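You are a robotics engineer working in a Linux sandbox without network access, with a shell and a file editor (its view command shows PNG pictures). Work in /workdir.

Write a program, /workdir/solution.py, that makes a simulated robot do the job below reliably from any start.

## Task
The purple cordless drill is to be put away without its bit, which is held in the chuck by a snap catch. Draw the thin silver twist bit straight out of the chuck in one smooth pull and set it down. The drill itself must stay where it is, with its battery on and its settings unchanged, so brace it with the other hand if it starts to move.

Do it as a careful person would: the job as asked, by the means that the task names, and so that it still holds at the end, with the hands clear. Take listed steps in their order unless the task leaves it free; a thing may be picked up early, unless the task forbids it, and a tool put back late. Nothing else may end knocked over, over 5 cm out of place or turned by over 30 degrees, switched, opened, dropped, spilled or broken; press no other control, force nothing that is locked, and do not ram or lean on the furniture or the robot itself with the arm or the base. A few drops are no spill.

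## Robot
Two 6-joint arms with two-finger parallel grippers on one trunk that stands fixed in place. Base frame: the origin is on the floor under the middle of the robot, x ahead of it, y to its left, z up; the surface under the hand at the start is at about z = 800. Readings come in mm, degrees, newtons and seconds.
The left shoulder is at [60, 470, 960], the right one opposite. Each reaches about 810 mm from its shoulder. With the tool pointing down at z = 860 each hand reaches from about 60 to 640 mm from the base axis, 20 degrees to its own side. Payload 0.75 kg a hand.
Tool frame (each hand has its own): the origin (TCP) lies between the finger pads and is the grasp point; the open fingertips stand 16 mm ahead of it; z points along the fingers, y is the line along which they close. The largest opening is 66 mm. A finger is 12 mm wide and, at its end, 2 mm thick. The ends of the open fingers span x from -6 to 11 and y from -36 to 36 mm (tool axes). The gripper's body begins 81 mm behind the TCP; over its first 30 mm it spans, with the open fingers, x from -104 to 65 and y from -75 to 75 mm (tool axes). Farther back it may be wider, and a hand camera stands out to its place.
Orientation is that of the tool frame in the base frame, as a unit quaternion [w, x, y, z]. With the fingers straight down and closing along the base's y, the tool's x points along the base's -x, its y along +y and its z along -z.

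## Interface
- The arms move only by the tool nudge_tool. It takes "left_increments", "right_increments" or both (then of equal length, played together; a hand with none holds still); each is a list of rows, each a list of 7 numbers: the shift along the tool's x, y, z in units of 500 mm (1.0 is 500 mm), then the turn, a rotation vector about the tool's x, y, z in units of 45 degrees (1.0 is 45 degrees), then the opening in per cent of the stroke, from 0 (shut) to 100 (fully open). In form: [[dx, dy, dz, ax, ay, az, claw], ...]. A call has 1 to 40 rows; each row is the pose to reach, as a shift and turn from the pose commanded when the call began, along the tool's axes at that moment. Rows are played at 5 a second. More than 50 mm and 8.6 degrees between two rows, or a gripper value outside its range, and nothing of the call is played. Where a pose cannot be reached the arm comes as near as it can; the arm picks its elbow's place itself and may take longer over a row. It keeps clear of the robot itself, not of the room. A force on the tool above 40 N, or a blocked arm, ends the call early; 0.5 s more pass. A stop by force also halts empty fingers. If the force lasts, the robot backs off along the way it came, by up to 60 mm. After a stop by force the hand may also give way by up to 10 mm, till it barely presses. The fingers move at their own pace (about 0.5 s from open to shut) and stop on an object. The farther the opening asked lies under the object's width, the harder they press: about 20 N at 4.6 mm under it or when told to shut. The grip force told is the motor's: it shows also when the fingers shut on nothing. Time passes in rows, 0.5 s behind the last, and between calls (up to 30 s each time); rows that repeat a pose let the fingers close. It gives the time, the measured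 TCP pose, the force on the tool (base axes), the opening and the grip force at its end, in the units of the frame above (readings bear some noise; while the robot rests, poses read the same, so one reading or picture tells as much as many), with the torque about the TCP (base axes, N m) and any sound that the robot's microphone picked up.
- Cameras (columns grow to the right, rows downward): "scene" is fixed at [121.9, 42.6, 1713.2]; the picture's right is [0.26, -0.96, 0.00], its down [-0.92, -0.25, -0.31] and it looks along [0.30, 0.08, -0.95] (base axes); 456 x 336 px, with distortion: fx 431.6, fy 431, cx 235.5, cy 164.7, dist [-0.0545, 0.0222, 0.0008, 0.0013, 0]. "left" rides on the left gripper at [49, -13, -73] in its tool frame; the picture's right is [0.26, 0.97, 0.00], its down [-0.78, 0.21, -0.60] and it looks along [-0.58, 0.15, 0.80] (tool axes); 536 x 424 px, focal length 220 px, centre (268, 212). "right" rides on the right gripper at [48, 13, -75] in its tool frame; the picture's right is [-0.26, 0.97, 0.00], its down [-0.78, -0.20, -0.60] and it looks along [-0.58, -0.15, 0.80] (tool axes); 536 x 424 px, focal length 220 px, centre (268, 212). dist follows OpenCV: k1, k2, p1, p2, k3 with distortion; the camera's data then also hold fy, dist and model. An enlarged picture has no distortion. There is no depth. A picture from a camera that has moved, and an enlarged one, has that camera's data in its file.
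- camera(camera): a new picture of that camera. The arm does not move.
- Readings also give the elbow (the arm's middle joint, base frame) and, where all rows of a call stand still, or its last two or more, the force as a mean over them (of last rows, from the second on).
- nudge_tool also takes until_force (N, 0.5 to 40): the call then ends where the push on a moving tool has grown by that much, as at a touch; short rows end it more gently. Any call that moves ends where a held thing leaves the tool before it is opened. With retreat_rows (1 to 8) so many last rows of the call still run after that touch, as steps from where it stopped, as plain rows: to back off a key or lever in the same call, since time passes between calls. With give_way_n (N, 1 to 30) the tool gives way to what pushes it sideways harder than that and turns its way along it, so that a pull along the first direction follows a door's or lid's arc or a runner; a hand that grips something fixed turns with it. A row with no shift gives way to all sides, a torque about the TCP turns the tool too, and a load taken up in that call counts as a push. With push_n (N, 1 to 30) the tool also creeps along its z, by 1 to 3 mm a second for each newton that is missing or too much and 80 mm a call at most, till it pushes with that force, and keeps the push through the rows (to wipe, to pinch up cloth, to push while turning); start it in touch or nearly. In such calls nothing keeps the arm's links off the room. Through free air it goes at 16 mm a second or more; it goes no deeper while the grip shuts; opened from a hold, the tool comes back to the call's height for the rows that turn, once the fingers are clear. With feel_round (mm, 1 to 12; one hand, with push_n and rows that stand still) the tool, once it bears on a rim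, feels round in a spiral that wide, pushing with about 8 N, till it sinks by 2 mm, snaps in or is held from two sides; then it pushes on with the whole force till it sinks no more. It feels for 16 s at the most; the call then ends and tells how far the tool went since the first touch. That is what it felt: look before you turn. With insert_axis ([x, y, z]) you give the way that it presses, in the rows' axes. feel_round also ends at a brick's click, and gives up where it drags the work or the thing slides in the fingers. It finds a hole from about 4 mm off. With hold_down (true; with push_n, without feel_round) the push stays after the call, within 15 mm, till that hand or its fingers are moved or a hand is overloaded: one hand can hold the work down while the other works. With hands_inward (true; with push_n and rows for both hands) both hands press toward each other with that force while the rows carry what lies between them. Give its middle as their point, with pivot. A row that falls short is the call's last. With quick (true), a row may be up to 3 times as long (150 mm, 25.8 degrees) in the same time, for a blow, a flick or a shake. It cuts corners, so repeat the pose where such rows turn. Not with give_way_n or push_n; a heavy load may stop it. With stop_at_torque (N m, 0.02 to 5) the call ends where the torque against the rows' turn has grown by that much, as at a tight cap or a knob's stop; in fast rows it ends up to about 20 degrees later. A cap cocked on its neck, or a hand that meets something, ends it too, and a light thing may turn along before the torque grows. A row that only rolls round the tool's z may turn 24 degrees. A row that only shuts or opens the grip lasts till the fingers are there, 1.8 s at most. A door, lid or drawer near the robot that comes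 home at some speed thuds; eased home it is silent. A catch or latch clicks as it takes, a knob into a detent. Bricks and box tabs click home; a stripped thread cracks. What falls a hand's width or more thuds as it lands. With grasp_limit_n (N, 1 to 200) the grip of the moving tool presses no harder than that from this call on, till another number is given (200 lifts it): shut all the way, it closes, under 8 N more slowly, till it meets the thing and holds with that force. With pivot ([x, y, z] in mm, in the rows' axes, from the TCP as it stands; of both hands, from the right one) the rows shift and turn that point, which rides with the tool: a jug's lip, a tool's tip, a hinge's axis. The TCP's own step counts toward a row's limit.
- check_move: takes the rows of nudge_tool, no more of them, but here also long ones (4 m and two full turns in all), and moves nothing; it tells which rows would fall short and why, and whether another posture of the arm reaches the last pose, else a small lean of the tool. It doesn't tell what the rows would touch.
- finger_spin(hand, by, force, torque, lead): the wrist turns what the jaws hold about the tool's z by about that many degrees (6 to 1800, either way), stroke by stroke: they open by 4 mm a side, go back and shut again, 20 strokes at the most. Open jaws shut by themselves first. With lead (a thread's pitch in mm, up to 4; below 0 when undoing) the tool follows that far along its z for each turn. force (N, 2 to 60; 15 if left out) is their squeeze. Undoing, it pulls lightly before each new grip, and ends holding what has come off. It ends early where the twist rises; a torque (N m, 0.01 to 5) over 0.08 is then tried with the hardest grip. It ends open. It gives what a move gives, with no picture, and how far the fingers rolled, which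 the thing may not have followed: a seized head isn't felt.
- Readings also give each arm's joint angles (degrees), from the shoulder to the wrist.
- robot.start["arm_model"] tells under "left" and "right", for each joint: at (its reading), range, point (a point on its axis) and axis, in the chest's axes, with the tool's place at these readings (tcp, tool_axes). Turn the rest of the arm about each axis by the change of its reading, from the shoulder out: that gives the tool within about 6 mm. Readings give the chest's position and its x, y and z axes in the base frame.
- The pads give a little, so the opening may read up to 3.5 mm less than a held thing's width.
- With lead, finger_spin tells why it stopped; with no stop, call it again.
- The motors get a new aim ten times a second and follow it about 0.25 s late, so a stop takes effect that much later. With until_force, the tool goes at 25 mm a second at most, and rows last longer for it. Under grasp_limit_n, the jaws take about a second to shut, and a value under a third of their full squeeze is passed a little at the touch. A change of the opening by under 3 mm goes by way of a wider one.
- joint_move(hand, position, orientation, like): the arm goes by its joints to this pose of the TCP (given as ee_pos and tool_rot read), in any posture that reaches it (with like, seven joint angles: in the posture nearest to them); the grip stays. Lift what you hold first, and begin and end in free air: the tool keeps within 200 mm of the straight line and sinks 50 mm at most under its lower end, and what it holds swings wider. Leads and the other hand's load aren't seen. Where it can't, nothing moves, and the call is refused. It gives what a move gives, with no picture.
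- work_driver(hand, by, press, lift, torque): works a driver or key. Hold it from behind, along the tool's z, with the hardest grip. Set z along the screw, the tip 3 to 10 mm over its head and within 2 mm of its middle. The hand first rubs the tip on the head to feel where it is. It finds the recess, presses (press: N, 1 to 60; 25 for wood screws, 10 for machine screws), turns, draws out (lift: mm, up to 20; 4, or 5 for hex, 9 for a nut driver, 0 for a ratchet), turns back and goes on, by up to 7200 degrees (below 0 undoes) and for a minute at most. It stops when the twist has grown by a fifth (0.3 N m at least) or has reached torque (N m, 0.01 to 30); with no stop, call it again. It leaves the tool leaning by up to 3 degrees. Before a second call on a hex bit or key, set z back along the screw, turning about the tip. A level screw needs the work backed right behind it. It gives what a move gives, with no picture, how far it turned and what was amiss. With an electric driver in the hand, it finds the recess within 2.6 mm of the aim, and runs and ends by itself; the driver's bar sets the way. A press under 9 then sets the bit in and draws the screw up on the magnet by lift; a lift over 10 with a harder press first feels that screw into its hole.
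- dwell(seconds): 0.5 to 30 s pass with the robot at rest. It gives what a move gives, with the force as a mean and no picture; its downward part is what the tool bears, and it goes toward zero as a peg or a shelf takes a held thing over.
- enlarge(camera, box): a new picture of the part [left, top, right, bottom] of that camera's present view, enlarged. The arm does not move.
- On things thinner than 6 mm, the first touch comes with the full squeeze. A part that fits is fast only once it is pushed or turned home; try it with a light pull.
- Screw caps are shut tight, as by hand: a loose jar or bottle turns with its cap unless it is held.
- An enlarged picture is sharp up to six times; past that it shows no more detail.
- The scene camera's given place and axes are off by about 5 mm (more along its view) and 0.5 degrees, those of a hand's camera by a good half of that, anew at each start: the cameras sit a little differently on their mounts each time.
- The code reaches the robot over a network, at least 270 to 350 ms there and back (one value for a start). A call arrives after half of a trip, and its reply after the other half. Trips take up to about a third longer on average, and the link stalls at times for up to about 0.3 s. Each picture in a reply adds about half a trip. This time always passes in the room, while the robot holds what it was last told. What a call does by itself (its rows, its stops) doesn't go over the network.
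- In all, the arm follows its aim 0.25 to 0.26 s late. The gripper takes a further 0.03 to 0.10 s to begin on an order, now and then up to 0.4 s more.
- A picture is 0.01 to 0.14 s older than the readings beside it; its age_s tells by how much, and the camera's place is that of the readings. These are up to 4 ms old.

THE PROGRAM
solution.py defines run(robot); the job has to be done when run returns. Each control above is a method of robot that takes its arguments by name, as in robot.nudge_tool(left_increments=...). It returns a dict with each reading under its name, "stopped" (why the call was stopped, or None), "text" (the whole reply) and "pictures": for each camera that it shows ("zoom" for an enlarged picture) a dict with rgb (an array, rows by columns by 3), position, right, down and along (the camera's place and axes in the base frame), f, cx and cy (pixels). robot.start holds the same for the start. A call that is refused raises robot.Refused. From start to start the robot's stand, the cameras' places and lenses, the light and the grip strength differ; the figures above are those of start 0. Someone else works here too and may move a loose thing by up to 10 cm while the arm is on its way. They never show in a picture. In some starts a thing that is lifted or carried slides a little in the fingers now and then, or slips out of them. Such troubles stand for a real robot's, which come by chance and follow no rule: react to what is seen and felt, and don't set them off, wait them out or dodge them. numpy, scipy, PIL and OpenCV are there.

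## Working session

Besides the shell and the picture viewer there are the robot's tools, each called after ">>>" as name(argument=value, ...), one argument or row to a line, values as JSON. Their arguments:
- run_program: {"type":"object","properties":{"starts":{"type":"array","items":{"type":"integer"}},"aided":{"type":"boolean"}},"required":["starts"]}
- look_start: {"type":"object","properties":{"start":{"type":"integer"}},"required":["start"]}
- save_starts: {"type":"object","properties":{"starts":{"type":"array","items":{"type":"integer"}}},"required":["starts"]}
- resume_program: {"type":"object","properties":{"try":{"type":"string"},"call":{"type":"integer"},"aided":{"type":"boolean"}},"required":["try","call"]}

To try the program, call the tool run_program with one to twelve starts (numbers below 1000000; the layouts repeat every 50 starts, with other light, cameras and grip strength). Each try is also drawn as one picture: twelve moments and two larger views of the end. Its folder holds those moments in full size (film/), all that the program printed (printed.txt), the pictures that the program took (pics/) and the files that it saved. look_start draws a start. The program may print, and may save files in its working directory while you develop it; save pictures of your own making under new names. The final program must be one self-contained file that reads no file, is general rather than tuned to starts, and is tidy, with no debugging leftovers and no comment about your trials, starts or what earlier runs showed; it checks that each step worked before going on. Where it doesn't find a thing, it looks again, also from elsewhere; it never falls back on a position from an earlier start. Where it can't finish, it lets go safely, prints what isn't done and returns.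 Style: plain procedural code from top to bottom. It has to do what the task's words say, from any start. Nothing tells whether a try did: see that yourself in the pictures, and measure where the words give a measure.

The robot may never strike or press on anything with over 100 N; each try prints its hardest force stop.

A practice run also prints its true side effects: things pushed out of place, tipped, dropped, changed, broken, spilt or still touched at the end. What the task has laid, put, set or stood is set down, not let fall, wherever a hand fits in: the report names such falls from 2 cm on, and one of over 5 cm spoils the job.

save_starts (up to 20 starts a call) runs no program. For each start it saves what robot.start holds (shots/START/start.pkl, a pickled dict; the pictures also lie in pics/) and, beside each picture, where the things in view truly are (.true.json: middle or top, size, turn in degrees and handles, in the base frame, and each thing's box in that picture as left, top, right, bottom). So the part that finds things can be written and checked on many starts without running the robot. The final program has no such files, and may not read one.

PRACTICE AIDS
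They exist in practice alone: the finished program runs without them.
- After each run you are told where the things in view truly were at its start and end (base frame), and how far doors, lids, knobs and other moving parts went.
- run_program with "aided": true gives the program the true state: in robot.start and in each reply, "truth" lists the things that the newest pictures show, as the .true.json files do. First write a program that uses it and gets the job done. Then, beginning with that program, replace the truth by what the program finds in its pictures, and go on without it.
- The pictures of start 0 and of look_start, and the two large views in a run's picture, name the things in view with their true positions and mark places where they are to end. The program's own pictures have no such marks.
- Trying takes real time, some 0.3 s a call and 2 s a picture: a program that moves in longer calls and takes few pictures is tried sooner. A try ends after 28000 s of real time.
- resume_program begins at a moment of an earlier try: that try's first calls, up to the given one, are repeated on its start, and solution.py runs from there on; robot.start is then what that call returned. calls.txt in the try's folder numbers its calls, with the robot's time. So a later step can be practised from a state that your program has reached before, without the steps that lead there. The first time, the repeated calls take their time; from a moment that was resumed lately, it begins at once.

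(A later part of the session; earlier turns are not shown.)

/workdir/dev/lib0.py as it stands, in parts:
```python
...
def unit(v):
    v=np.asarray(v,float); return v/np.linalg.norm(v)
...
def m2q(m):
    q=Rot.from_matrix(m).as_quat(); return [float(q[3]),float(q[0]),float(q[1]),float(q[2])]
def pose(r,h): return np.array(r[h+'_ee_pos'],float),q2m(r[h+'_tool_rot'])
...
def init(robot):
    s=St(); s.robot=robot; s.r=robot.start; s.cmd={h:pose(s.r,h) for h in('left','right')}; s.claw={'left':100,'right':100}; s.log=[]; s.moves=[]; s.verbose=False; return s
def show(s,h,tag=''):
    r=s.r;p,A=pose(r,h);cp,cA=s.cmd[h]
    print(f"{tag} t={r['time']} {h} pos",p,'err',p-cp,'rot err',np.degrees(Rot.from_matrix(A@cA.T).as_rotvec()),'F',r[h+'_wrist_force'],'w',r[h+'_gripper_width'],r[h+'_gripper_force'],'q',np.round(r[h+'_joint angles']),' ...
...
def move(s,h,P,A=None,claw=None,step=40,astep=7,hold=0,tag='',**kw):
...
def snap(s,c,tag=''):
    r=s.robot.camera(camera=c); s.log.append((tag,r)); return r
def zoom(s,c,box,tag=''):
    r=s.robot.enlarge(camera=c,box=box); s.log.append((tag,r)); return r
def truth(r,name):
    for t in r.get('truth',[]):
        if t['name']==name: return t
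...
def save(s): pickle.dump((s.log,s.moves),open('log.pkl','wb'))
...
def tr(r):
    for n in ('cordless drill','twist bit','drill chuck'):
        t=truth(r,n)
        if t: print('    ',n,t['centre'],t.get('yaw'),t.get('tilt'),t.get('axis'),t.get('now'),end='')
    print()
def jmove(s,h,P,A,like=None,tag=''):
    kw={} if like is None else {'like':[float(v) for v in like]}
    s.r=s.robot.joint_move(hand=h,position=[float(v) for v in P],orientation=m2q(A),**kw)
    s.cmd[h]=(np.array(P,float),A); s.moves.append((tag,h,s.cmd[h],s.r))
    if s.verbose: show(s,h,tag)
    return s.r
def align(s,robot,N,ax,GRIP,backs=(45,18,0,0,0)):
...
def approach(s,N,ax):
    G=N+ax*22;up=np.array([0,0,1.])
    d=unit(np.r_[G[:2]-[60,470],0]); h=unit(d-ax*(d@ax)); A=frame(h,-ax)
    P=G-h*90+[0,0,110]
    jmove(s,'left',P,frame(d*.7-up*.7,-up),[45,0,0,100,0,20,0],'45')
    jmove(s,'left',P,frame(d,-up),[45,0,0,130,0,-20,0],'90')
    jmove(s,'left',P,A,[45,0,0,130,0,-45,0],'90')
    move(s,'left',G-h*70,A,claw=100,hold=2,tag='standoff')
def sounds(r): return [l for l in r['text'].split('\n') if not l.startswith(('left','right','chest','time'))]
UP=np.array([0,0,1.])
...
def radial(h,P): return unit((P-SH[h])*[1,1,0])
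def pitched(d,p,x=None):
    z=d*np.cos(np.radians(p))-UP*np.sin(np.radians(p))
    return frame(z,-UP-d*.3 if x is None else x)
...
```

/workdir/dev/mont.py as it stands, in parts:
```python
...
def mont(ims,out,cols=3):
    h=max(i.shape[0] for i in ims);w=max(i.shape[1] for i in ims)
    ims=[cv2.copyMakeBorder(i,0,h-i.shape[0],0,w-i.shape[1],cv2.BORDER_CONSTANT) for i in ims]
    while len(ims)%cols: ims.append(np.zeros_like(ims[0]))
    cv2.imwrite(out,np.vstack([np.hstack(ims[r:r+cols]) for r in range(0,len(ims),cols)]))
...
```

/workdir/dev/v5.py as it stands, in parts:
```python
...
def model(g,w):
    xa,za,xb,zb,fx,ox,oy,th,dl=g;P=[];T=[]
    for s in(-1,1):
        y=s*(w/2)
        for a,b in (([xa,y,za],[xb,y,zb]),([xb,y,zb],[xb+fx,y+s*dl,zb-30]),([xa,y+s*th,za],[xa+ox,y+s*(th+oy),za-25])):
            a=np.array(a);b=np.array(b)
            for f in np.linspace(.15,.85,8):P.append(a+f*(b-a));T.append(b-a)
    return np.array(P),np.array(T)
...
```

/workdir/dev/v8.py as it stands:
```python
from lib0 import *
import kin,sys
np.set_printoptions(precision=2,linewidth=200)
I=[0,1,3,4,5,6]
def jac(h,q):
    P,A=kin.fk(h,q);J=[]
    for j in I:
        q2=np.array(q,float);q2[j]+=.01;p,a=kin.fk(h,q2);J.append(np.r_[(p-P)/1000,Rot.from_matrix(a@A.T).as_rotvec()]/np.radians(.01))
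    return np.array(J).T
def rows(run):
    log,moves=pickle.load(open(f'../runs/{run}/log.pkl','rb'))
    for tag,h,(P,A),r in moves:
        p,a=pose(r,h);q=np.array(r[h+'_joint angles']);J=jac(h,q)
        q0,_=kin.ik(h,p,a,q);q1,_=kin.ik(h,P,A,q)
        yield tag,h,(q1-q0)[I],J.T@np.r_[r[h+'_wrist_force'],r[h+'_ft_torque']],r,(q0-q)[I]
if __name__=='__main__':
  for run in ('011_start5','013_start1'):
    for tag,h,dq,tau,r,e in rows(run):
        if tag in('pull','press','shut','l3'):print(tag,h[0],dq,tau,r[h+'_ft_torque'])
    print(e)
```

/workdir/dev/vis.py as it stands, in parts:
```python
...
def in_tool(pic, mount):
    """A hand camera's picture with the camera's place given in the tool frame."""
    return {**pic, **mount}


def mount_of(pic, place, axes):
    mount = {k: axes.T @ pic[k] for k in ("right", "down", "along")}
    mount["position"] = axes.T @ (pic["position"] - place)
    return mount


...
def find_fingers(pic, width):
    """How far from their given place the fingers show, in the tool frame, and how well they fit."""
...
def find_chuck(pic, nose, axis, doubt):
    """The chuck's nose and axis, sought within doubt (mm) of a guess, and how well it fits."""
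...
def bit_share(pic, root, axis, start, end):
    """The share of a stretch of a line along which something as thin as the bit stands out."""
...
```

View /workdir/start0/pics/000_scene.png

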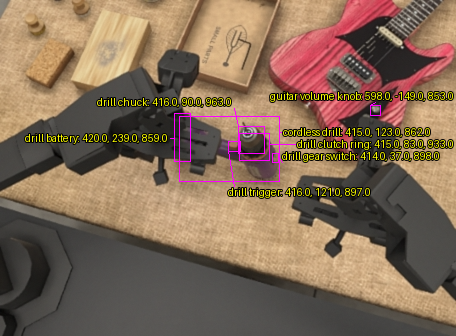

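View /workdir/runs/013_start1/film.png

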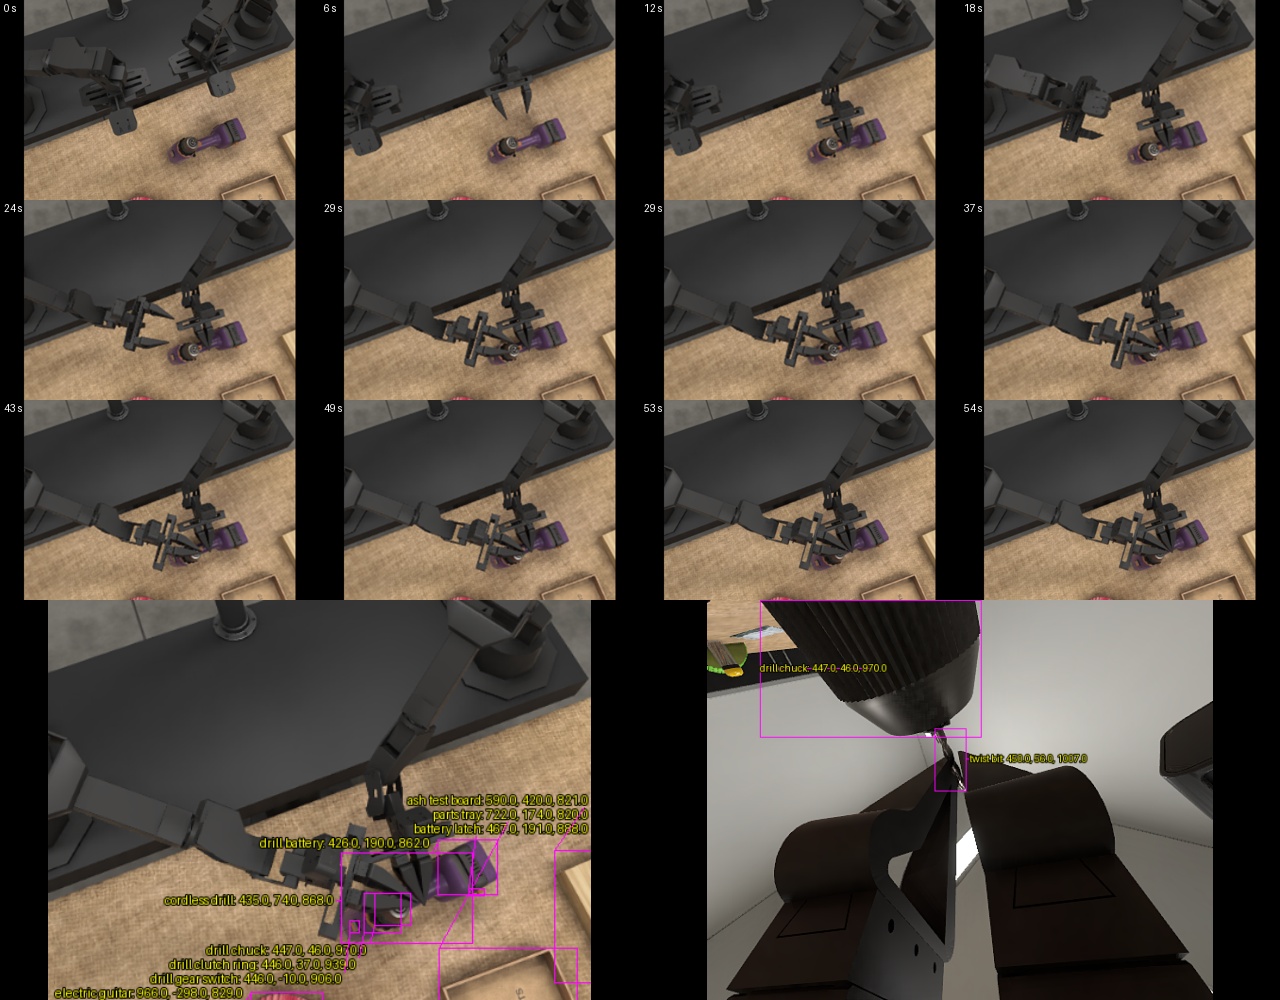

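```bash
cd /workdir/dev; python3 v8.py; cat ../runs/011_start5/printed.txt | cut -c1-250
```

```text
shut l [-0.01 -0.37 -0.42  0.16 -0.17 -0.19] [ 0.73 -3.05  0.28 -0.2  -1.17  0.02] [0.07, 0.13, 0.03]
pull l [-0.1  -1.42 -0.24  0.18  0.67 -0.31] [ 0.62  1.49  1.89 -0.12  0.24  0.04] [-0.3, -0.27, 0.1]
pull l [-0.1  -2.03 -0.04  0.42  0.37 -0.35] [ 0.46  4.53  1.21 -0.21  1.44 -0.03] [-0.29, -0.4, -0.08]
pull l [-0.32 -2.54 -0.02  0.13  0.09 -0.2 ] [ 1.    6.65  2.31 -0.22  2.27  0.1 ] [-0.35, -0.24, 0.06]
pull l [-0.44 -3.13 -0.01  0.12 -0.01  0.01] [ 1.67  7.85  2.61 -0.41  2.68  0.09] [-0.37, -0.27, 0.13]
pull l [-0.65 -3.63 -0.04 -0.08 -0.22  0.06] [ 1.52 10.51  3.82 -0.36  3.67  0.12] [-0.37, -0.23, 0.08]
pull l [-0.47 -3.97 -0.19  0.41 -0.36 -0.13] [ 2.04 12.19  3.92 -0.55  4.25  0.12] [-0.38, -0.26, 0.04]
pull l [-0.42 -4.31 -0.28 -0.02 -0.38 -0.1 ] [ 1.41 12.75  4.5  -0.3   4.43  0.16] [-0.4, -0.21, 0.08]
pull l [-0.36 -4.56 -0.48 -0.2  -0.51 -0.09] [ 0.36 13.68  5.02 -0.01  4.77  0.15] [-0.35, -0.18, 0.01]
[ 0.06  0.01  0.07  0.07 -0.03 -0.09]
l3 l [-0.18  0.59 -0.61 -0.13  0.01 -0.54] [-1.72 -1.67  2.28  1.12  2.09  0.13] [0.0, -0.13, 0.36]
press l [-0.13  0.53 -0.37 -0.11  0.26 -0.11] [-0.92 -1.57  1.58  0.74  1.32  0.03] [-0.01, 0.12, 0.04]
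press l [-0.03  1.14 -0.27  0.21 -0.04 -0.31] [-1.02 -3.92  1.43  0.75  2.08  0.05] [-0.09, 0.36, -0.14]
press l [ 0.14  1.93 -0.26  0.66 -0.31 -0.38] [-2.13 -6.29  0.04  0.35  2.94  0.09] [-0.13, 0.42, -0.15]
press l [ 0.33  2.74 -0.23  0.94 -0.55 -0.41] [-2.82 -9.6  -0.85  0.06  4.23  0.08] [-0.17, 0.46, -0.28]
press l [ 0.54  3.4   0.11  1.01 -0.94 -0.05] [ -3.17 -11.67  -1.91  -0.25   4.99   0.01] [-0.04, 0.53, -0.16]
shut r [-0.01 -0.8  -0.19  0.25 -0.39 -0.15] [ 0.67 -2.93 -0.06 -0.08 -0.6   0.05] [-0.3, 0.29, -0.06]
pull r [ 0.44 -2.18 -1.12 -0.05  0.5  -0.67] [-1.6   3.73  6.16  0.33  0.98  0.03] [0.4, -0.27, 0.05]
pull r [ 0.63 -2.74 -1.39 -0.12  0.32 -0.59] [-1.74  5.65  7.96  0.4   1.68  0.04] [0.39, -0.25, -0.03]
pull r [ 0.88 -3.25 -1.68  0.34  0.06 -0.68] [-2.4   7.86  9.5   0.44  2.43 -0.02] [0.35, -0.3, 0.02]
pull r [ 1.08 -3.81 -1.79  0.42 -0.3  -0.65] [-2.74  9.56 10.44  0.45  2.96 -0.06] [0.36, -0.36, 0.05]
pull r [ 1.17 -4.31 -2.08  0.3  -0.38 -0.46] [-2.99 12.51 12.5   0.48  3.92 -0.09] [0.33, -0.38, 0.03]
pull r [ 1.21 -4.8  -2.34  0.29 -0.49 -0.19] [-3.34 13.92 13.38  0.46  4.4  -0.15] [0.26, -0.4, 0.05]
pull r [ 1.16 -5.18 -2.52  0.15 -0.73  0.23] [-3.49 15.06 14.7   0.43  4.85 -0.2 ] [0.23, -0.44, 0.04]
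pull r [ 1.2  -5.63 -2.7   0.49 -0.77 -0.24] [-3.42 17.01 15.43  0.4   5.37 -0.21] [0.23, -0.45, 0.04]
[ 0.03  0.03 -0.   -0.1  -0.12  0.13]
fingers [-0.6 -3.4  5.5] 1.0
chuck [-7.9 12.  60.3] [-1.6 -1.4] 0.9642857142857143 1.0 [473.2 109.3 989.9]
chuck [-2.2  0.1 46.3] [-0.1 -0.5] 0.9107142857142857 0.9583333333333334 [473.8 109.4 990. ]
chuck [ 0.2 -0.2 19. ] [-0.   0.1] 0.8392857142857143 1.0 [473.1 109.  990.4]
chuck [-0.4 -0.6 -0.1] [0.  0.1] 0.7857142857142857 1.0 [472.8 108.2 990.7]
chuck [-0.5 -0.7 -0.6] [0. 0.] 0.7857142857142857 1.0 [472.8 108.1 990.7]
shut t=22.0 left pos [ 466.7  118.8 1011.9] err [-1.2  0.3 -6.8] rot err [ 0.6  0.8 -0.2] F [-8.3, 5.3, 5.0] w 2.8 33.7 q [ 41.  21.   0. 123.   1. -63.   9.] stop None
     cordless drill [465.0, 123.0, 862.0] -92.0 14 None None     twist bit [466.0, 100.0, 1001.0] -92.0 14 None None     drill chuck [466.0, 90.0, 963.0] None None [0.01, 0.24, 0.97] -0.2
pull t=24.0 left pos [ 467.1  118.8 1011.9] err [ -0.8  -1.2 -12.6] rot err [ 0.5  0.9 -0.3] F [-3.9, 1.6, -3.9] w 2.8 33.0 q [ 41.  21.   0. 123.   1. -63.   9.] stop None
[]     cordless drill [466.0, 123.0, 862.0] -92.0 14 None None     twist bit [467.0, 100.0, 1001.0] -92.0 14 None None     drill chuck [466.0, 90.0, 963.0] None None [0.01, 0.24, 0.97] -0.3
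pull t=25.9 left pos [ 467.9  118.6 1012.3] err [ -0.1  -2.9 -18.1] rot err [ 1.   1.3 -0.5] F [5.2, -5.4, -8.6] w 2.8 32.5 q [ 41.  20.   0. 123.   0. -62.   9.] stop None
[]     cordless drill [466.0, 123.0, 862.0] -92.0 14 None None     twist bit [467.0, 100.0, 1001.0] -92.0 14 None None     drill chuck [467.0, 90.0, 963.0] None None [0.01, 0.24, 0.97] -0.4
pull t=27.6 left pos [ 467.9  118.6 1012.5] err [ -0.1  -4.4 -23.7] rot err [ 1.5  1.9 -0.5] F [5.7, -7.5, -12.2] w 2.8 33.3 q [ 41.  20.   0. 123.   1. -61.   9.] stop None
[]     cordless drill [466.0, 123.0, 862.0] -92.0 14 None None     twist bit [467.0, 100.0, 1001.0] -92.0 14 None None     drill chuck [467.0, 90.0, 963.0] None None [0.01, 0.24, 0.97] -0.5
pull t=29.4 left pos [ 467.9  118.6 1012.6] err [ -0.2  -5.8 -29.4] rot err [ 2.1  2.3 -0.5] F [6.5, -10.0, -14.3] w 2.8 32.9 q [ 41.  19.   0. 123.   0. -60.   9.] stop None
[]     cordless drill [466.0, 123.0, 862.0] -92.0 14 None None     twist bit [467.0, 100.0, 1001.0] -92.0 14 None None     drill chuck [467.0, 90.0, 963.0] None None [0.01, 0.24, 0.97] -0.8
pull t=31.2 left pos [ 467.7  118.6 1012.8] err [ -0.4  -7.3 -35. ] rot err [ 2.5  3.  -0.6] F [8.9, -11.6, -18.9] w 2.8 32.9 q [ 41.  19.   0. 123.   0. -58.   9.] stop None
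[]     cordless drill [466.0, 123.0, 862.0] -92.0 14 None None     twist bit [467.0, 100.0, 1001.0] -93.0 14 None None     drill chuck [466.0, 90.0, 963.0] None None [0.01, 0.24, 0.97] -1.0
pull t=33.0 left pos [ 468.1  120.1 1014. ] err [ -0.1  -7.3 -39.6] rot err [ 3.   3.4 -0.8] F [11.8, -15.2, -21.6] w 2.8 32.7 q [ 40.  18.   0. 123.  -0. -57.   9.] stop None
[]     cordless drill [467.0, 123.0, 863.0] -91.0 15 None None     twist bit [468.0, 101.0, 1002.0] -92.0 15 None None     drill chuck [467.0, 91.0, 965.0] None None [0.0, 0.25, 0.97] -1.2
pull t=34.9 left pos [ 469.6  122.6 1015.9] err [  1.4  -6.2 -43.5] rot err [ 3.1  3.9 -0.4] F [12.2, -14.0, -22.6] w 2.8 33.2 q [ 40.  18.   0. 123.  -0. -56.  10.] stop None
[]     cordless drill [468.0, 124.0, 865.0] -90.0 15 None None     twist bit [469.0, 104.0, 1004.0] -92.0 15 None None     drill chuck [469.0, 94.0, 967.0] None None [0.0, 0.27, 0.96] -1.5
pull t=36.8 left pos [ 470.4  124.9 1017.6] err [  2.1  -5.4 -47.7] rot err [ 3.4  4.4 -0.2] F [14.3, -12.9, -24.1] w 2.8 32.8 q [ 40.  17.   0. 123.  -0. -55.  10.] stop None
[]     cordless drill [469.0, 125.0, 866.0] -90.0 16 None None     twist bit [470.0, 106.0, 1005.0] -92.0 16 None None     drill chuck [470.0, 95.0, 968.0] None None [0.0, 0.28, 0.96] -2.1
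```

```bash
cd /workdir/dev; cat > lib1.py <<'EOF'

KP=np.array([136,220,1e9,300,150,230,150.])
def chain(model,q):
    R=np.eye(3);t=np.zeros(3);pts=[];axs=[]
    for at,p,a,v in zip(model['at'],np.array(model['point']),np.array(model['axis']),q):
        pts.append(R@p+t);axs.append(R@a)
        Rj=Rot.from_rotvec(a*np.radians(v-at)).as_matrix()
        t=t+R@(p-Rj@p);R=R@Rj
    return R@np.array(model['tcp'])+t,R,np.array(pts),np.array(axs)
def bend(model,q,F,kp=KP):
    P,R,pts,axs=chain(model,q)
    tau=np.cross(axs,(P-pts)/1000)@F
    P2,R2,_,_=chain(model,np.array(q)+np.degrees(tau/kp))
    return P2-P,R2@R.T
def path(s,paths,tag='',**kw):
    args={}
    for h,ps in paths.items():
        p,a=s.cmd[h]
        args[h+'_increments']=[[float(v) for v in (*(a.T@(P-p)/500),*(np.degrees(Rot.from_matrix(a.T@A).as_rotvec())/45),s.claw[h])] for P,A in ps]
    s.r=s.robot.nudge_tool(**args,**kw)
    for h,ps in paths.items():
        s.cmd[h]=ps[-1]; s.moves.append((tag,h,s.cmd[h],s.r))
        if s.verbose: show(s,h,tag)
        if s.r['stopped'] and 'measured one' in s.r['stopped']: s.cmd[h]=pose(s.r,h)
    return s.r
def settle(s,h,P,A,n=2,**kw):
    for k in range(n):
        p,a=pose(s.r,h);cp,cA=s.cmd[h]
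        move(s,h,cp+P-p,A@a.T@cA,hold=2,step=15,**kw)
def grip_sleeve(s,robot,N,ax,pitch=-4,T=-29,GRIP=np.array([3.8,0,4])):
    mount=mount_of(robot.start['pictures']['right'],*pose(robot.start,'right'))
    box=[106,10,406,247];d=None;doubt=30
    for k,back in enumerate((70,45,25)):
        pic=zoom(s,'right',box)['pictures']['zoom'];p=in_tool(pic,mount)
        if d is None:
            d,sh=find_fingers(p,s.r['right_gripper_width']);print('fingers',d,sh);mount['position']=mount['position']-d;p=in_tool(pic,mount)
        P,A=pose(s.r,'right')
        n,a,sh=find_chuck(p,A.T@(N-P),A.T@ax,doubt);doubt=12
        N=P+A@n;g=n+a*T
        print('chuck',g-GRIP,np.degrees(a[1:]),round(sh,2),round(bit_share(p,n,a,3,30),2),N)
        An=pitched(radial('right',P+A@g),pitch,-A@a);G=P+A@g
        settle(s,'right',G-An@(GRIP+[0,0,back]),An,1,tag='servo')
    settle(s,'right',G-An@GRIP,An,3,tag='in')
    snap(s,'right')
EOF
cat > e8.py <<'EOF'

def run(robot):
    s=init(robot)
    ch=truth(robot.start,'drill chuck'); N=np.array(ch['pivot']); ax=unit([.0085,.245,.9695])
    move(s,'right',[250,-250,1100],tag='right away')
    approach(s,N,ax)
    align(s,robot,N,ax,np.array([3.8,0,9]))
    G=N-ax*29;d=radial('right',G);P=G-d*140+UP*100
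    jmove(s,'right',P-d*30,pitched(d,55),[55,20,0,80,0,50,0],'55')
    jmove(s,'right',P,pitched(d,25),[55,20,0,80,0,10,0],'55')
    jmove(s,'right',P,pitched(d,-4),[55,20,0,80,0,-20,0],'55')
    s.verbose=True
    move(s,'right',G-d*100,pitched(d,-4,-ax),hold=2,tag='standoff')
    grip_sleeve(s,robot,N,ax)
    tr(snap(s,'left'))
    move(s,'right',s.cmd['right'][0],claw=0,hold=4,tag='shut');tr(snap(s,'right'))
    move(s,'left',s.cmd['left'][0],claw=0,hold=4,tag='shut');tr(snap(s,'left'))
    M=robot.start['arm_model'];c0=dict(s.cmd);q0={h:s.r[h+'_joint angles'] for h in c0}
    print('CMD',{h:(c0[h][0].tolist(),m2q(c0[h][1])) for h in c0})
    def at(h,F):
        dP,dR=bend(M[h],q0[h],F);return c0[h][0]+dP,dR@c0[h][1]
    for F in range(10,50,4):
        r=path(s,{'left':[at('left',ax*f) for f in (F-2,F,F)],'right':[at('right',-ax*min(22,max(0,f-10))) for f in (F-2,F,F)]},tag=f'F{F}')
        print(sounds(r),end='');tr(snap(s,'left'))
        if r['stopped'] or np.linalg.norm(pose(r,'left')[0]-s.cmd['left'][0])<F*.8:break
    snap(s,'scene')
    save(s)
EOF
cat lib0.py vis.py lib1.py e8.py > ../solution.py
```

```text
(no output)
```

>>> run_program(
  starts=[1],
  aided=true,
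)

```text
start 1: the program ran to its end; ended at 69 s after 54 calls; force stops 0; side effects: chuck is still touched; drill bit is still touched; picture: runs/014_start1/film.png
truly, at the start (base frame, mm): drill chuck middle [415.0, 40.0, 963.0], turned to -0.0 degrees (shut 0.0, open 360.0); twist bit middle [416.0, 50.0, 1001.0], turned -92.0 degrees; drill clutch ring middle [415.0, 33.0, 933.0], turned to 300.0 degrees (shut 0.0, open 300.0); drill trigger middle [416.0, 71.0, 897.0], slid to -0.0 (shut 0.0, open 8.0); drill gear switch middle [414.0, -13.0, 898.0], slid to 0.0 (shut 0.0, open 10.0); drill direction switch middle [420.0, 50.0, 887.0], slid to -4.0 (shut -4.0, open 4.0); cordless drill middle [415.0, 73.0, 862.0], turned -92.0 degrees; battery latch middle [458.0, 184.0, 889.0], turned to -0.0 degrees (shut 0.0, open 10.0); drill battery middle [420.0, 189.0, 859.0], turned -92.0 degrees; guitar tone knob middle [570.0, -183.0, 853.0], turned to 150.0 degrees (shut 0.0, open 300.0); guitar volume knob middle [598.0, -199.0, 853.0], turned to 0.0 degrees (shut 0.0, open 300.0)
truly, at the end (base frame, mm): drill chuck middle [420.0, 38.0, 963.0], turned to 2.0 degrees (shut 0.0, open 360.0); twist bit middle [430.0, 58.0, 1064.0], turned -74.0 degrees; drill clutch ring middle [419.0, 30.0, 933.0], turned to 300.0 degrees (shut 0.0, open 300.0); drill trigger middle [419.0, 69.0, 897.0], slid to -0.0 (shut 0.0, open 8.0); drill direction switch middle [422.0, 48.0, 887.0], slid to -4.0 (shut -4.0, open 4.0); drill gear switch middle [417.0, -16.0, 898.0], slid to 0.0 (shut 0.0, open 10.0); cordless drill middle [417.0, 71.0, 862.0], turned -91.0 degrees; battery latch middle [461.0, 182.0, 889.0], turned to -0.0 degrees (shut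 0.0, open 10.0); drill battery middle [422.0, 187.0, 860.0], turned -91.0 degrees; parts tray middle [722.0, 174.0, 820.0], turned -93.0 degrees; electric guitar middle [966.0, -298.0, 829.0], turned -30.0 degrees; ash test board middle [590.0, 420.0, 821.0], turned 0.0 degrees
truly, parts that move: drill chuck turns from 0 (shut) to 360 (open) degrees: -0 at the start, -0 to 2.5 on the way, 2 at the end; drill clutch ring turns from 0 (shut) to 300 (open) degrees: 300 at the start, 300 to 300 on the way, 300 at the end; drill trigger slides from 0 (shut) to 8 (open) mm: -0 at the start, -0 to -0 on the way, -0 at the end; drill gear switch slides from 0 (shut) to 10 (open) mm: 0 at the start, 0 to 0 on the way, 0 at the end; drill direction switch slides from -4 (shut) to 4 (open) mm: -4 at the start, -4 to -4 on the way, -4 at the end; battery latch turns from 0 (shut) to 10 (open) degrees: -0 at the start, -0 to -0 on the way, -0 at the end; guitar tone knob turns from 0 (shut) to 300 (open) degrees: 150 at the start, 150 to 150 on the way, 150 at the end; guitar volume knob turns from 0 (shut) to 300 (open) degrees: 0 at the start, 0 to 0 on the way, 0 at the end
5.  10.] stop None
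F30 t=59.4 right pos [432.3  37.1 954.7] err [-2.9 10.1 39.9] rot err [ 4.1 -2.8  0.8] F [3.9, 11.5, 23.2] w 42.7 31.2 q [ 54.  38.   0. 101.   1. -53. -14.] stop None
[]     cordless drill [417.0, 72.0, 863.0] -91.0 14 None None     twist bit [421.0, 48.0, 1001.0] -89.0 14 None None     drill chuck [420.0, 39.0, 963.0] None None [0.03, 0.24, 0.97] 1.9
F34 t=61.5 left pos [ 421.5   68.9 1015.3] err [ -5.1  -9.4 -67.8] rot err [ 6.7  5.8 -1.6] F [-6.1, 0.7, -26.7] w 2.9 30.9 q [ 48.  22.   0. 122.   1. -65.  10.] stop None
F34 t=61.5 right pos [432.9  36.6 954.5] err [-2.4 11.  44.6] rot err [ 4.7 -3.1  0.9] F [4.5, 11.4, 23.7] w 42.7 30.8 q [ 54.  38.   0. 101.   1. -53. -14.] stop None
[]     cordless drill [417.0, 72.0, 863.0] -91.0 14 None None     twist bit [421.0, 48.0, 1001.0] -89.0 14 None None     drill chuck [420.0, 38.0, 963.0] None None [0.03, 0.24, 0.97] 1.9
F38 t=63.6 left pos [ 421.9   68.7 1016.7] err [ -5.4 -11.2 -73.9] rot err [ 7.3  6.4 -1.7] F [-5.6, -0.9, -35.1] w 2.9 31.5 q [ 48.  22.   0. 122.   1. -65.  10.] stop None
F38 t=63.6 right pos [433.   36.4 954.5] err [-2.3 10.8 44.6] rot err [ 4.7 -3.1  0.9] F [5.0, 11.5, 23.6] w 42.7 30.6 q [ 54.  38.   0. 101.   1. -53. -14.] stop None
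[]     cordless drill [417.0, 71.0, 863.0] -91.0 14 None None     twist bit [421.0, 48.0, 1001.0] -89.0 14 None None     drill chuck [420.0, 38.0, 963.0] None None [0.03, 0.24, 0.97] 1.9
F42 t=65.7 left pos [ 422.8   68.6 1019.8] err [ -5.1 -13.  -78.3] rot err [ 7.7  6.6 -1.7] F [-3.8, -3.2, -35.2] w 2.9 31.4 q [ 48.  22.   0. 122.   1. -66.  10.] stop None
F42 t=65.7 right pos [433.   36.1 954.6] err [-2.3 10.5 44.7] rot err [ 4.8 -3.   0.8] F [4.7, 10.6, 23.6] w 42.7 30.4 q [ 54.  38.   0. 101.   1. -53. -14.] stop None
[]     cordless drill [418.0, 71.0, 863.0] -91.0 14 None None     twist bit [422.0, 47.0, 1001.0] -89.0 14 None None     drill chuck [420.0, 38.0, 963.0] None None [0.03, 0.24, 0.97] 1.9
F46 t=67.8 left pos [ 430.    80.3 1080.9] err [  1.6  -3.1 -24.6] rot err [ 2.3  2.2 -0. ] F [-1.6, -0.7, -10.3] w 2.9 31.3 q [ 47.  17.   0. 120.   2. -67.  10.] stop None
F46 t=67.8 right pos [432.7  36.2 954.4] err [-2.6 10.6 44.5] rot err [ 4.7 -3.2  0.8] F [3.3, 8.6, 23.5] w 42.7 31.1 q [ 54.  38.   0. 101.   1. -53. -14.] stop None
['heard: pop']     cordless drill [417.0, 71.0, 862.0] -91.0 14 None None     twist bit [429.0, 58.0, 1064.0] -74.0 16 None None     drill chuck [420.0, 38.0, 963.0] None None [0.03, 0.24, 0.97] 2.0
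```

```bash
cd /workdir; cut -c1-230 runs/014_start1/printed.txt; cat runs/014_start1/calls.txt | cut -c1-100 | tail -30
```

```text
fingers [ 3.3 -0.  -5.6] 0.9583333333333334
chuck [-5.7 10.7 59.1] [ 0.7 -1.4] 0.9821428571428571 0.9166666666666666 [422.5  58.7 990.6]
chuck [-3.8  1.  47.1] [ 0.  -0.7] 0.9464285714285714 1.0 [422.5  58.6 990.9]
chuck [-0.7 -1.  17.8] [0.1 0.3] 0.8392857142857143 1.0 [421.8  57.8 990.9]
chuck [-0.5 -1.3  0.8] [0. 0.] 0.8035714285714286 1.0 [421.8  56.9 991. ]
chuck [-0.8 -1.4  0.3] [ 0.1 -0.1] 0.8035714285714286 1.0 [421.9  57.  991. ]
standoff t=28.2 right pos [357.1 -41.6 958.4] err [-1.5 -0.4 -5.5] rot err [-0.8  0.8  0. ] F [-6.6, -8.1, 6.9] w 65.9 0.1 q [ 55.  24.   0. 127.   0. -64.  -8.] stop None
fingers [ 3.1  3.7 -1.7] 0.6666666666666666
chuck [ 12.2 -15.  104.6] [ 2.7 16.2] 0.86 0.62 [433.1  46.8 977.8]
servo t=30.9 right pos [387.8 -22.5 948.5] err [-2.7 -1.9 -5.6] rot err [-0.7  0.6  0.1] F [-8.8, -9.6, 5.9] w 65.9 0.0 q [ 54.  30.   0. 119.  -0. -63. -11.] stop None
chuck [ 1.   0.9 72.5] [ 3.3 22.5] 0.75 0.54 [433.1  51.  975.8]
servo t=33.2 right pos [404.6   0.3 948.7] err [-1.3 -1.9 -6.4] rot err [-0.6  0.9 -0.2] F [-7.8, -12.7, 5.1] w 65.9 0.1 q [ 54.  32.   0. 112.   0. -59. -15.] stop None
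chuck [-3.5  1.2 44.8] [-0.3 20.1] 0.75 0.67 [432.3  50.8 978.4]
servo t=35.7 right pos [414.1  16.4 952. ] err [-1.9 -2.6 -7.5] rot err [-0.9  0.4 -0.4] F [-9.1, -13.0, 6.0] w 65.9 0.0 q [ 54.  34.   0. 108.   0. -56. -15.] stop None
in t=37.4 right pos [427.9  38.2 954.5] err [-3.5 -1.7 -7.8] rot err [-1.1  0.6  0.2] F [-9.6, -13.2, 6.0] w 65.9 0.0 q [ 54.  37.   0. 101.  -0. -52. -14.] stop None
in t=38.9 right pos [429.1  37.6 953.5] err [-3.8 -1.3 -9.2] rot err [-1.3  0.8  0.4] F [-8.8, -11.6, 7.2] w 65.9 0.1 q [ 54.  37.   0. 101.  -0. -52. -14.] stop None
in t=40.5 right pos [430.7  37.8 954.5] err [-2.6 -0.7 -9.5] rot err [-1.4  0.8  0.4] F [-8.9, -12.6, 6.3] w 65.9 0.1 q [ 54.  37.   0. 101.   0. -52. -14.] stop None
     cordless drill [415.0, 73.0, 862.0] -92.0 14 None None     twist bit [416.0, 50.0, 1001.0] -92.0 14 None None     drill chuck [415.0, 40.0, 963.0] None None [0.01, 0.25, 0.97] -0.0
shut t=43.8 right pos [430.6  38.4 954.2] err [-2.7 -0.1 -9.8] rot err [-1.3  0.7  0.2] F [-7.7, -10.4, 5.8] w 42.6 31.1 q [ 54.  37.   0. 101.   1. -52. -14.] stop None
     cordless drill [416.0, 73.0, 862.0] -91.0 14 None None     twist bit [419.0, 49.0, 1001.0] -89.0 14 None None     drill chuck [418.0, 40.0, 963.0] None None [0.02, 0.24, 0.97] 2.5
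shut t=46.5 left pos [ 419.1   69.9 1010.9] err [ 1.2  2.1 -8.6] rot err [0.8 0.7 0. ] F [-0.3, 1.0, 3.4] w 2.9 30.5 q [ 49.  22.   0. 123.   1. -65.  10.] stop None
     cordless drill [416.0, 73.0, 862.0] -91.0 14 None None     twist bit [419.0, 49.0, 1001.0] -89.0 14 None None     drill chuck [418.0, 40.0, 963.0] None None [0.02, 0.24, 0.97] 2.5
CMD {'left': ([417.8762799581941, 67.84007616281639, 1019.5484478456406], [0.6791988644734356, 0.19709237243243719, 0.5974163157729724, -0.37807042316901374]), 'right': ([433.30299148034726, 38.523635849275045, 964.0347051772278],
F10 t=48.6 left pos [ 419.3   69.9 1011. ] err [ -1.7  -0.4 -27.2] rot err [ 2.6  2.4 -0.2] F [-3.9, 4.5, -8.2] w 2.9 31.1 q [ 49.  22.   0. 123.   2. -65.  10.] stop None
F10 t=48.6 right pos [431.1  38.5 954.2] err [-2.2 -0.  -9.8] rot err [-1.2  0.9  0.2] F [-6.5, -7.5, 4.5] w 42.6 30.8 q [ 54.  37.   0. 101.   0. -52. -14.] stop None
[]     cordless drill [417.0, 73.0, 862.0] -91.0 14 None None     twist bit [420.0, 49.0, 1001.0] -89.0 14 None None     drill chuck [419.0, 40.0, 963.0] None None [0.02, 0.24, 0.97] 2.4
F14 t=50.8 left pos [ 419.5   69.9 1011. ] err [ -2.7  -1.5 -34.7] rot err [ 3.4  3.1 -0.4] F [-6.4, 7.6, -12.0] w 2.9 31.2 q [ 49.  22.   0. 122.   2. -65.  10.] stop None
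F14 t=50.8 right pos [431.5  38.2 954.7] err [-2.4  1.7  0.6] rot err [ 0.1 -0.1  0.2] F [-2.5, -3.0, 7.6] w 42.7 30.9 q [ 54.  37.   0. 101.   1. -52. -14.] stop None
[]     cordless drill [417.0, 73.0, 862.0] -91.0 14 None None     twist bit [420.0, 49.0, 1001.0] -89.0 14 None None     drill chuck [419.0, 40.0, 963.0] None None [0.02, 0.24, 0.97] 2.1
F18 t=53.0 left pos [ 419.9   69.7 1011. ] err [ -3.3  -2.9 -42.2] rot err [ 4.2  3.9 -0.6] F [-4.3, 1.8, -15.9] w 2.9 31.1 q [ 49.  22.   0. 122.   2. -65.  10.] stop None
F18 t=53.0 right pos [431.8  38.  954.8] err [-2.6  3.7 10.6] rot err [ 1.1 -0.8  0.4] F [0.4, 1.7, 12.1] w 42.7 30.8 q [ 54.  37.   0. 100.   1. -52. -14.] stop None
[]     cordless drill [417.0, 73.0, 863.0] -91.0 14 None None     twist bit [421.0, 49.0, 1001.0] -89.0 14 None None     drill chuck [420.0, 40.0, 963.0] None None [0.03, 0.24, 0.97] 2.0
F22 t=55.0 left pos [ 420.    69.6 1011.1] err [ -4.2  -4.3 -49.5] rot err [ 5.1  4.4 -0.9] F [-5.4, 3.1, -15.5] w 2.9 30.9 q [ 49.  22.   0. 122.   2. -65.  10.] stop None
F22 t=55.0 right pos [431.9  37.8 954.8] err [-2.9  5.8 20.5] rot err [ 2.1 -1.3  0.7] F [4.3, 11.5, 12.2] w 42.7 30.6 q [ 54.  37.   0. 101.   0. -52. -14.] stop None
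[]     cordless drill [417.0, 73.0, 863.0] -91.0 14 None None     twist bit [421.0, 49.0, 1001.0] -89.0 14 None None     drill chuck [420.0, 39.0, 963.0] None None [0.03, 0.24, 0.97] 2.0
F26 t=57.2 left pos [ 420.1   69.2 1011.4] err [ -5.   -6.1 -56.7] rot err [ 5.7  5.1 -1.2] F [-6.6, 0.4, -24.3] w 2.9 31.0 q [ 48.  22.   0. 122.   1. -65.  10.] stop None
F26 t=57.2 right pos [432.1  37.5 954.6] err [-3.   8.  30.1] rot err [ 3.2 -2.   0.8] F [2.3, 7.1, 18.7] w 42.7 30.6 q [ 54.  37.   0. 101.   0. -53. -14.] stop None
[]     cordless drill [417.0, 72.0, 863.0] -91.0 14 None None     twist bit [421.0, 48.0, 1001.0] -89.0 14 None None     drill chuck [420.0, 39.0, 963.0] None None [0.03, 0.24, 0.97] 2.0
F30 t=59.4 left pos [ 420.5   69.  1011.9] err [ -5.4  -7.7 -63.7] rot err [ 6.5  5.6 -1.4] F [-6.5, 1.7, -24.7] w 2.9 31.3 q [ 48.  22.   0. 122.   1. -65.  10.] stop None
F30 t=59.4 right pos [432.3  37.1 954.7] err [-2.9 10.1 39.9] rot err [ 4.1 -2.8  0.8] F [3.9, 11.5, 23.2] w 42.7 31.2 q [ 54.  38.   0. 101.   1. -53. -14.] stop None
[]     cordless drill [417.0, 72.0, 863.0] -91.0 14 None None     twist bit [421.0, 48.0, 1001.0] -89.0 14 None None     drill chuck [420.0, 39.0, 963.0] None None [0.03, 0.24, 0.97] 1.9
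F34 t=61.5 left pos [ 421.5   68.9 1015.3] err [ -5.1  -9.4 -67.8] rot err [ 6.7  5.8 -1.6] F [-6.1, 0.7, -26.7] w 2.9 30.9 q [ 48.  22.   0. 122.   1. -65.  10.] stop None
F34 t=61.5 right pos [432.9  36.6 954.5] err [-2.4 11.  44.6] rot err [ 4.7 -3.1  0.9] F [4.5, 11.4, 23.7] w 42.7 30.8 q [ 54.  38.   0. 101.   1. -53. -14.] stop None
[]     cordless drill [417.0, 72.0, 863.0] -91.0 14 None None     twist bit [421.0, 48.0, 1001.0] -89.0 14 None None     drill chuck [420.0, 38.0, 963.0] None None [0.03, 0.24, 0.97] 1.9
F38 t=63.6 left pos [ 421.9   68.7 1016.7] err [ -5.4 -11.2 -73.9] rot err [ 7.3  6.4 -1.7] F [-5.6, -0.9, -35.1] w 2.9 31.5 q [ 48.  22.   0. 122.   1. -65.  10.] stop None
F38 t=63.6 right pos [433.   36.4 954.5] err [-2.3 10.8 44.6] rot err [ 4.7 -3.1  0.9] F [5.0, 11.5, 23.6] w 42.7 30.6 q [ 54.  38.   0. 101.   1. -53. -14.] stop None
[]     cordless drill [417.0, 71.0, 863.0] -91.0 14 None None     twist bit [421.0, 48.0, 1001.0] -89.0 14 None None     drill chuck [420.0, 38.0, 963.0] None None [0.03, 0.24, 0.97] 1.9
F42 t=65.7 left pos [ 422.8   68.6 1019.8] err [ -5.1 -13.  -78.3] rot err [ 7.7  6.6 -1.7] F [-3.8, -3.2, -35.2] w 2.9 31.4 q [ 48.  22.   0. 122.   1. -66.  10.] stop None
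F42 t=65.7 right pos [433.   36.1 954.6] err [-2.3 10.5 44.7] rot err [ 4.8 -3.   0.8] F [4.7, 10.6, 23.6] w 42.7 30.4 q [ 54.  38.   0. 101.   1. -53. -14.] stop None
[]     cordless drill [418.0, 71.0, 863.0] -91.0 14 None None     twist bit [422.0, 47.0, 1001.0] -89.0 14 None None     drill chuck [420.0, 38.0, 963.0] None None [0.03, 0.24, 0.97] 1.9
F46 t=67.8 left pos [ 430.    80.3 1080.9] err [  1.6  -3.1 -24.6] rot err [ 2.3  2.2 -0. ] F [-1.6, -0.7, -10.3] w 2.9 31.3 q [ 47.  17.   0. 120.   2. -67.  10.] stop None
F46 t=67.8 right pos [432.7  36.2 954.4] err [-2.6 10.6 44.5] rot err [ 4.7 -3.2  0.8] F [3.3, 8.6, 23.5] w 42.7 31.1 q [ 54.  38.   0. 101.   1. -53. -14.] stop None
['heard: pop']     cordless drill [417.0, 71.0, 862.0] -91.0 14 None None     twist bit [429.0, 58.0, 1064.0] -74.0 16 None None     drill chuck [420.0, 38.0, 963.0] None None [0.03, 0.24, 0.97] 2.0
25 37.4 s nudge_tool
26 38.9 s nudge_tool
27 40.5 s nudge_tool
28 41.0 s camera
29 41.5 s camera
30 43.8 s nudge_tool
31 44.2 s camera
32 46.5 s nudge_tool
33 46.9 s camera
34 48.6 s nudge_tool
35 49.1 s camera
36 50.8 s nudge_tool
37 51.2 s camera
38 53.0 s nudge_tool
39 53.3 s camera
40 55.0 s nudge_tool
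41 55.5 s camera
42 57.2 s nudge_tool
43 57.6 s camera
44 59.4 s nudge_tool
45 59.8 s camera
46 61.5 s nudge_tool
47 61.9 s camera
48 63.6 s nudge_tool
49 64.0 s camera
50 65.7 s nudge_tool
51 66.1 s camera
52 67.8 s nudge_tool
53 68.2 s camera
54 68.8 s camera
```

View /workdir/runs/014_start1/film.png

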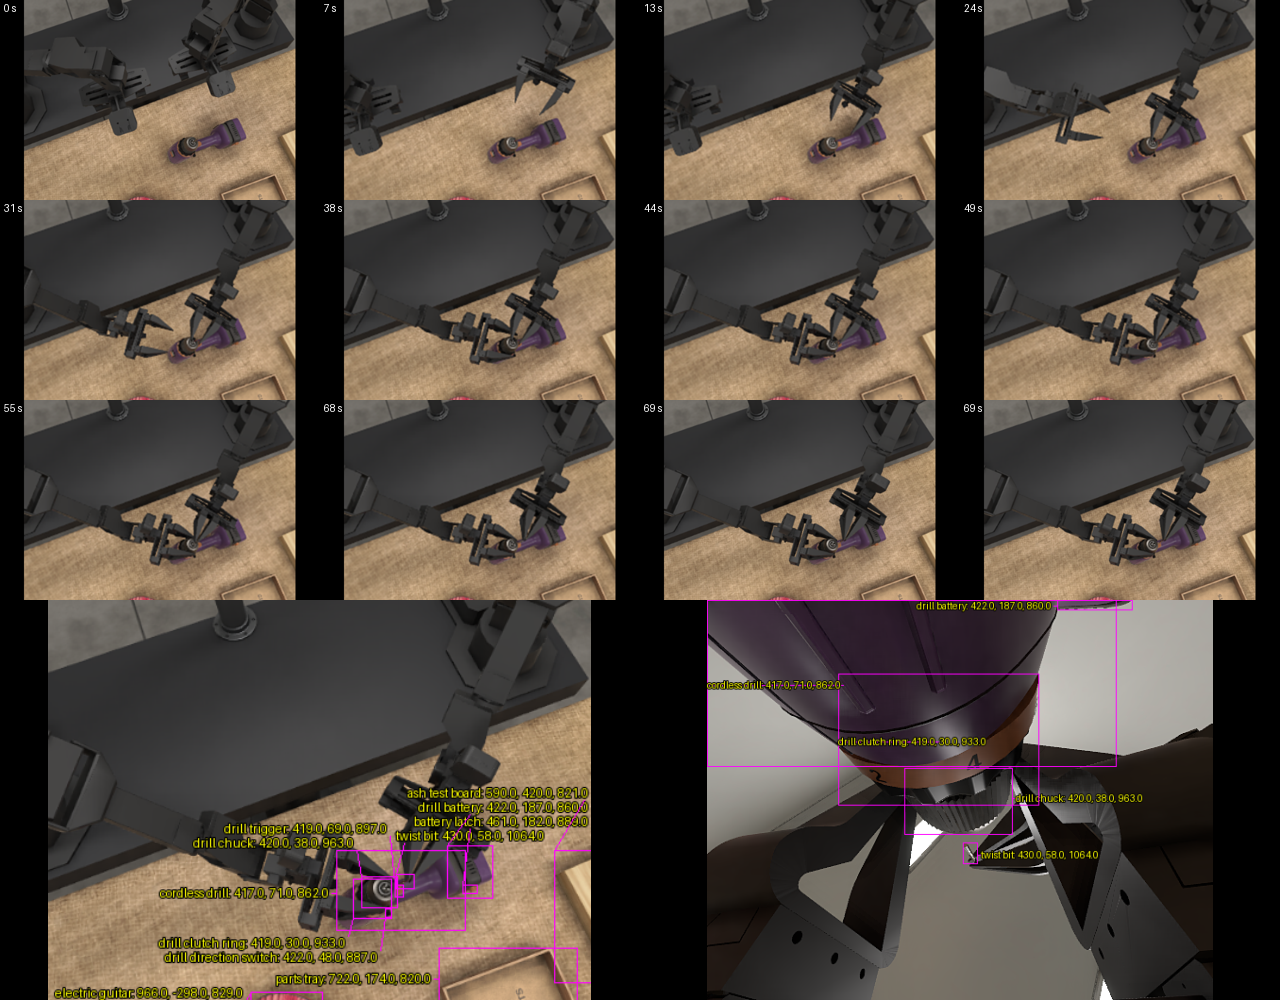

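```bash
cd /workdir; python3 - <<'EOF'
import cv2,sys
sys.path.insert(0,'dev');from mont import mont
ims=[cv2.resize(cv2.imread(f'runs/014_start1/pics/{n:03d}_left.png')[60:260,170:370],None,fx=2,fy=2,interpolation=cv2.INTER_CUBIC) for n in (33,45,47,49,51,53)]
ims=[cv2.convertScaleAbs((255*(i/255.)**.6)) for i in ims]
mont(ims,'tmp/m.png',3)
EOF
```

```text
[ WARN:0@0.022] global loadsave.cpp:275 findDecoder imread_('runs/014_start1/pics/033_left.png'): can't open/read file: check file path/integrity
Traceback (most recent call last):
  File "<stdin>", line 3, in <module>
TypeError: 'NoneType' object is not subscriptable
```

```bash
cd /workdir; ls runs/014_start1/pics/*.png | xargs -n1 basename | tr '\n' ' '; python3 - <<'EOF'
import cv2,sys,glob
sys.path.insert(0,'dev');from mont import mont
fs=sorted(glob.glob('runs/014_start1/pics/*_left.png'));fs=[fs[2]]+fs[-5:];print(fs)
ims=[cv2.resize(cv2.imread(f)[60:260,170:370],None,fx=2,fy=2,interpolation=cv2.INTER_CUBIC) for f in fs]
ims=[cv2.convertScaleAbs((255*(i/255.)**.6)) for i in ims]
mont(ims,'tmp/m.png',3)
EOF
```

```text
000_left.png 000_right.png 000_scene.png 007_zoom.png 010_zoom.png 012_zoom.png 014_zoom.png 017_zoom.png 023_zoom.png 026_zoom.png 028_zoom.png 034_right.png 035_left.png 038_right.png 040_left.png 042_left.png 045_left.png 047_left.png 050_left.png 052_left.png 054_left.png 057_left.png 059_left.png 061_left.png 064_left.png 065_scene.png ['runs/014_start1/pics/040_left.png', 'runs/014_start1/pics/054_left.png', 'runs/014_start1/pics/057_left.png', 'runs/014_start1/pics/059_left.png', 'runs/014_start1/pics/061_left.png', 'runs/014_start1/pics/064_left.png']
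```

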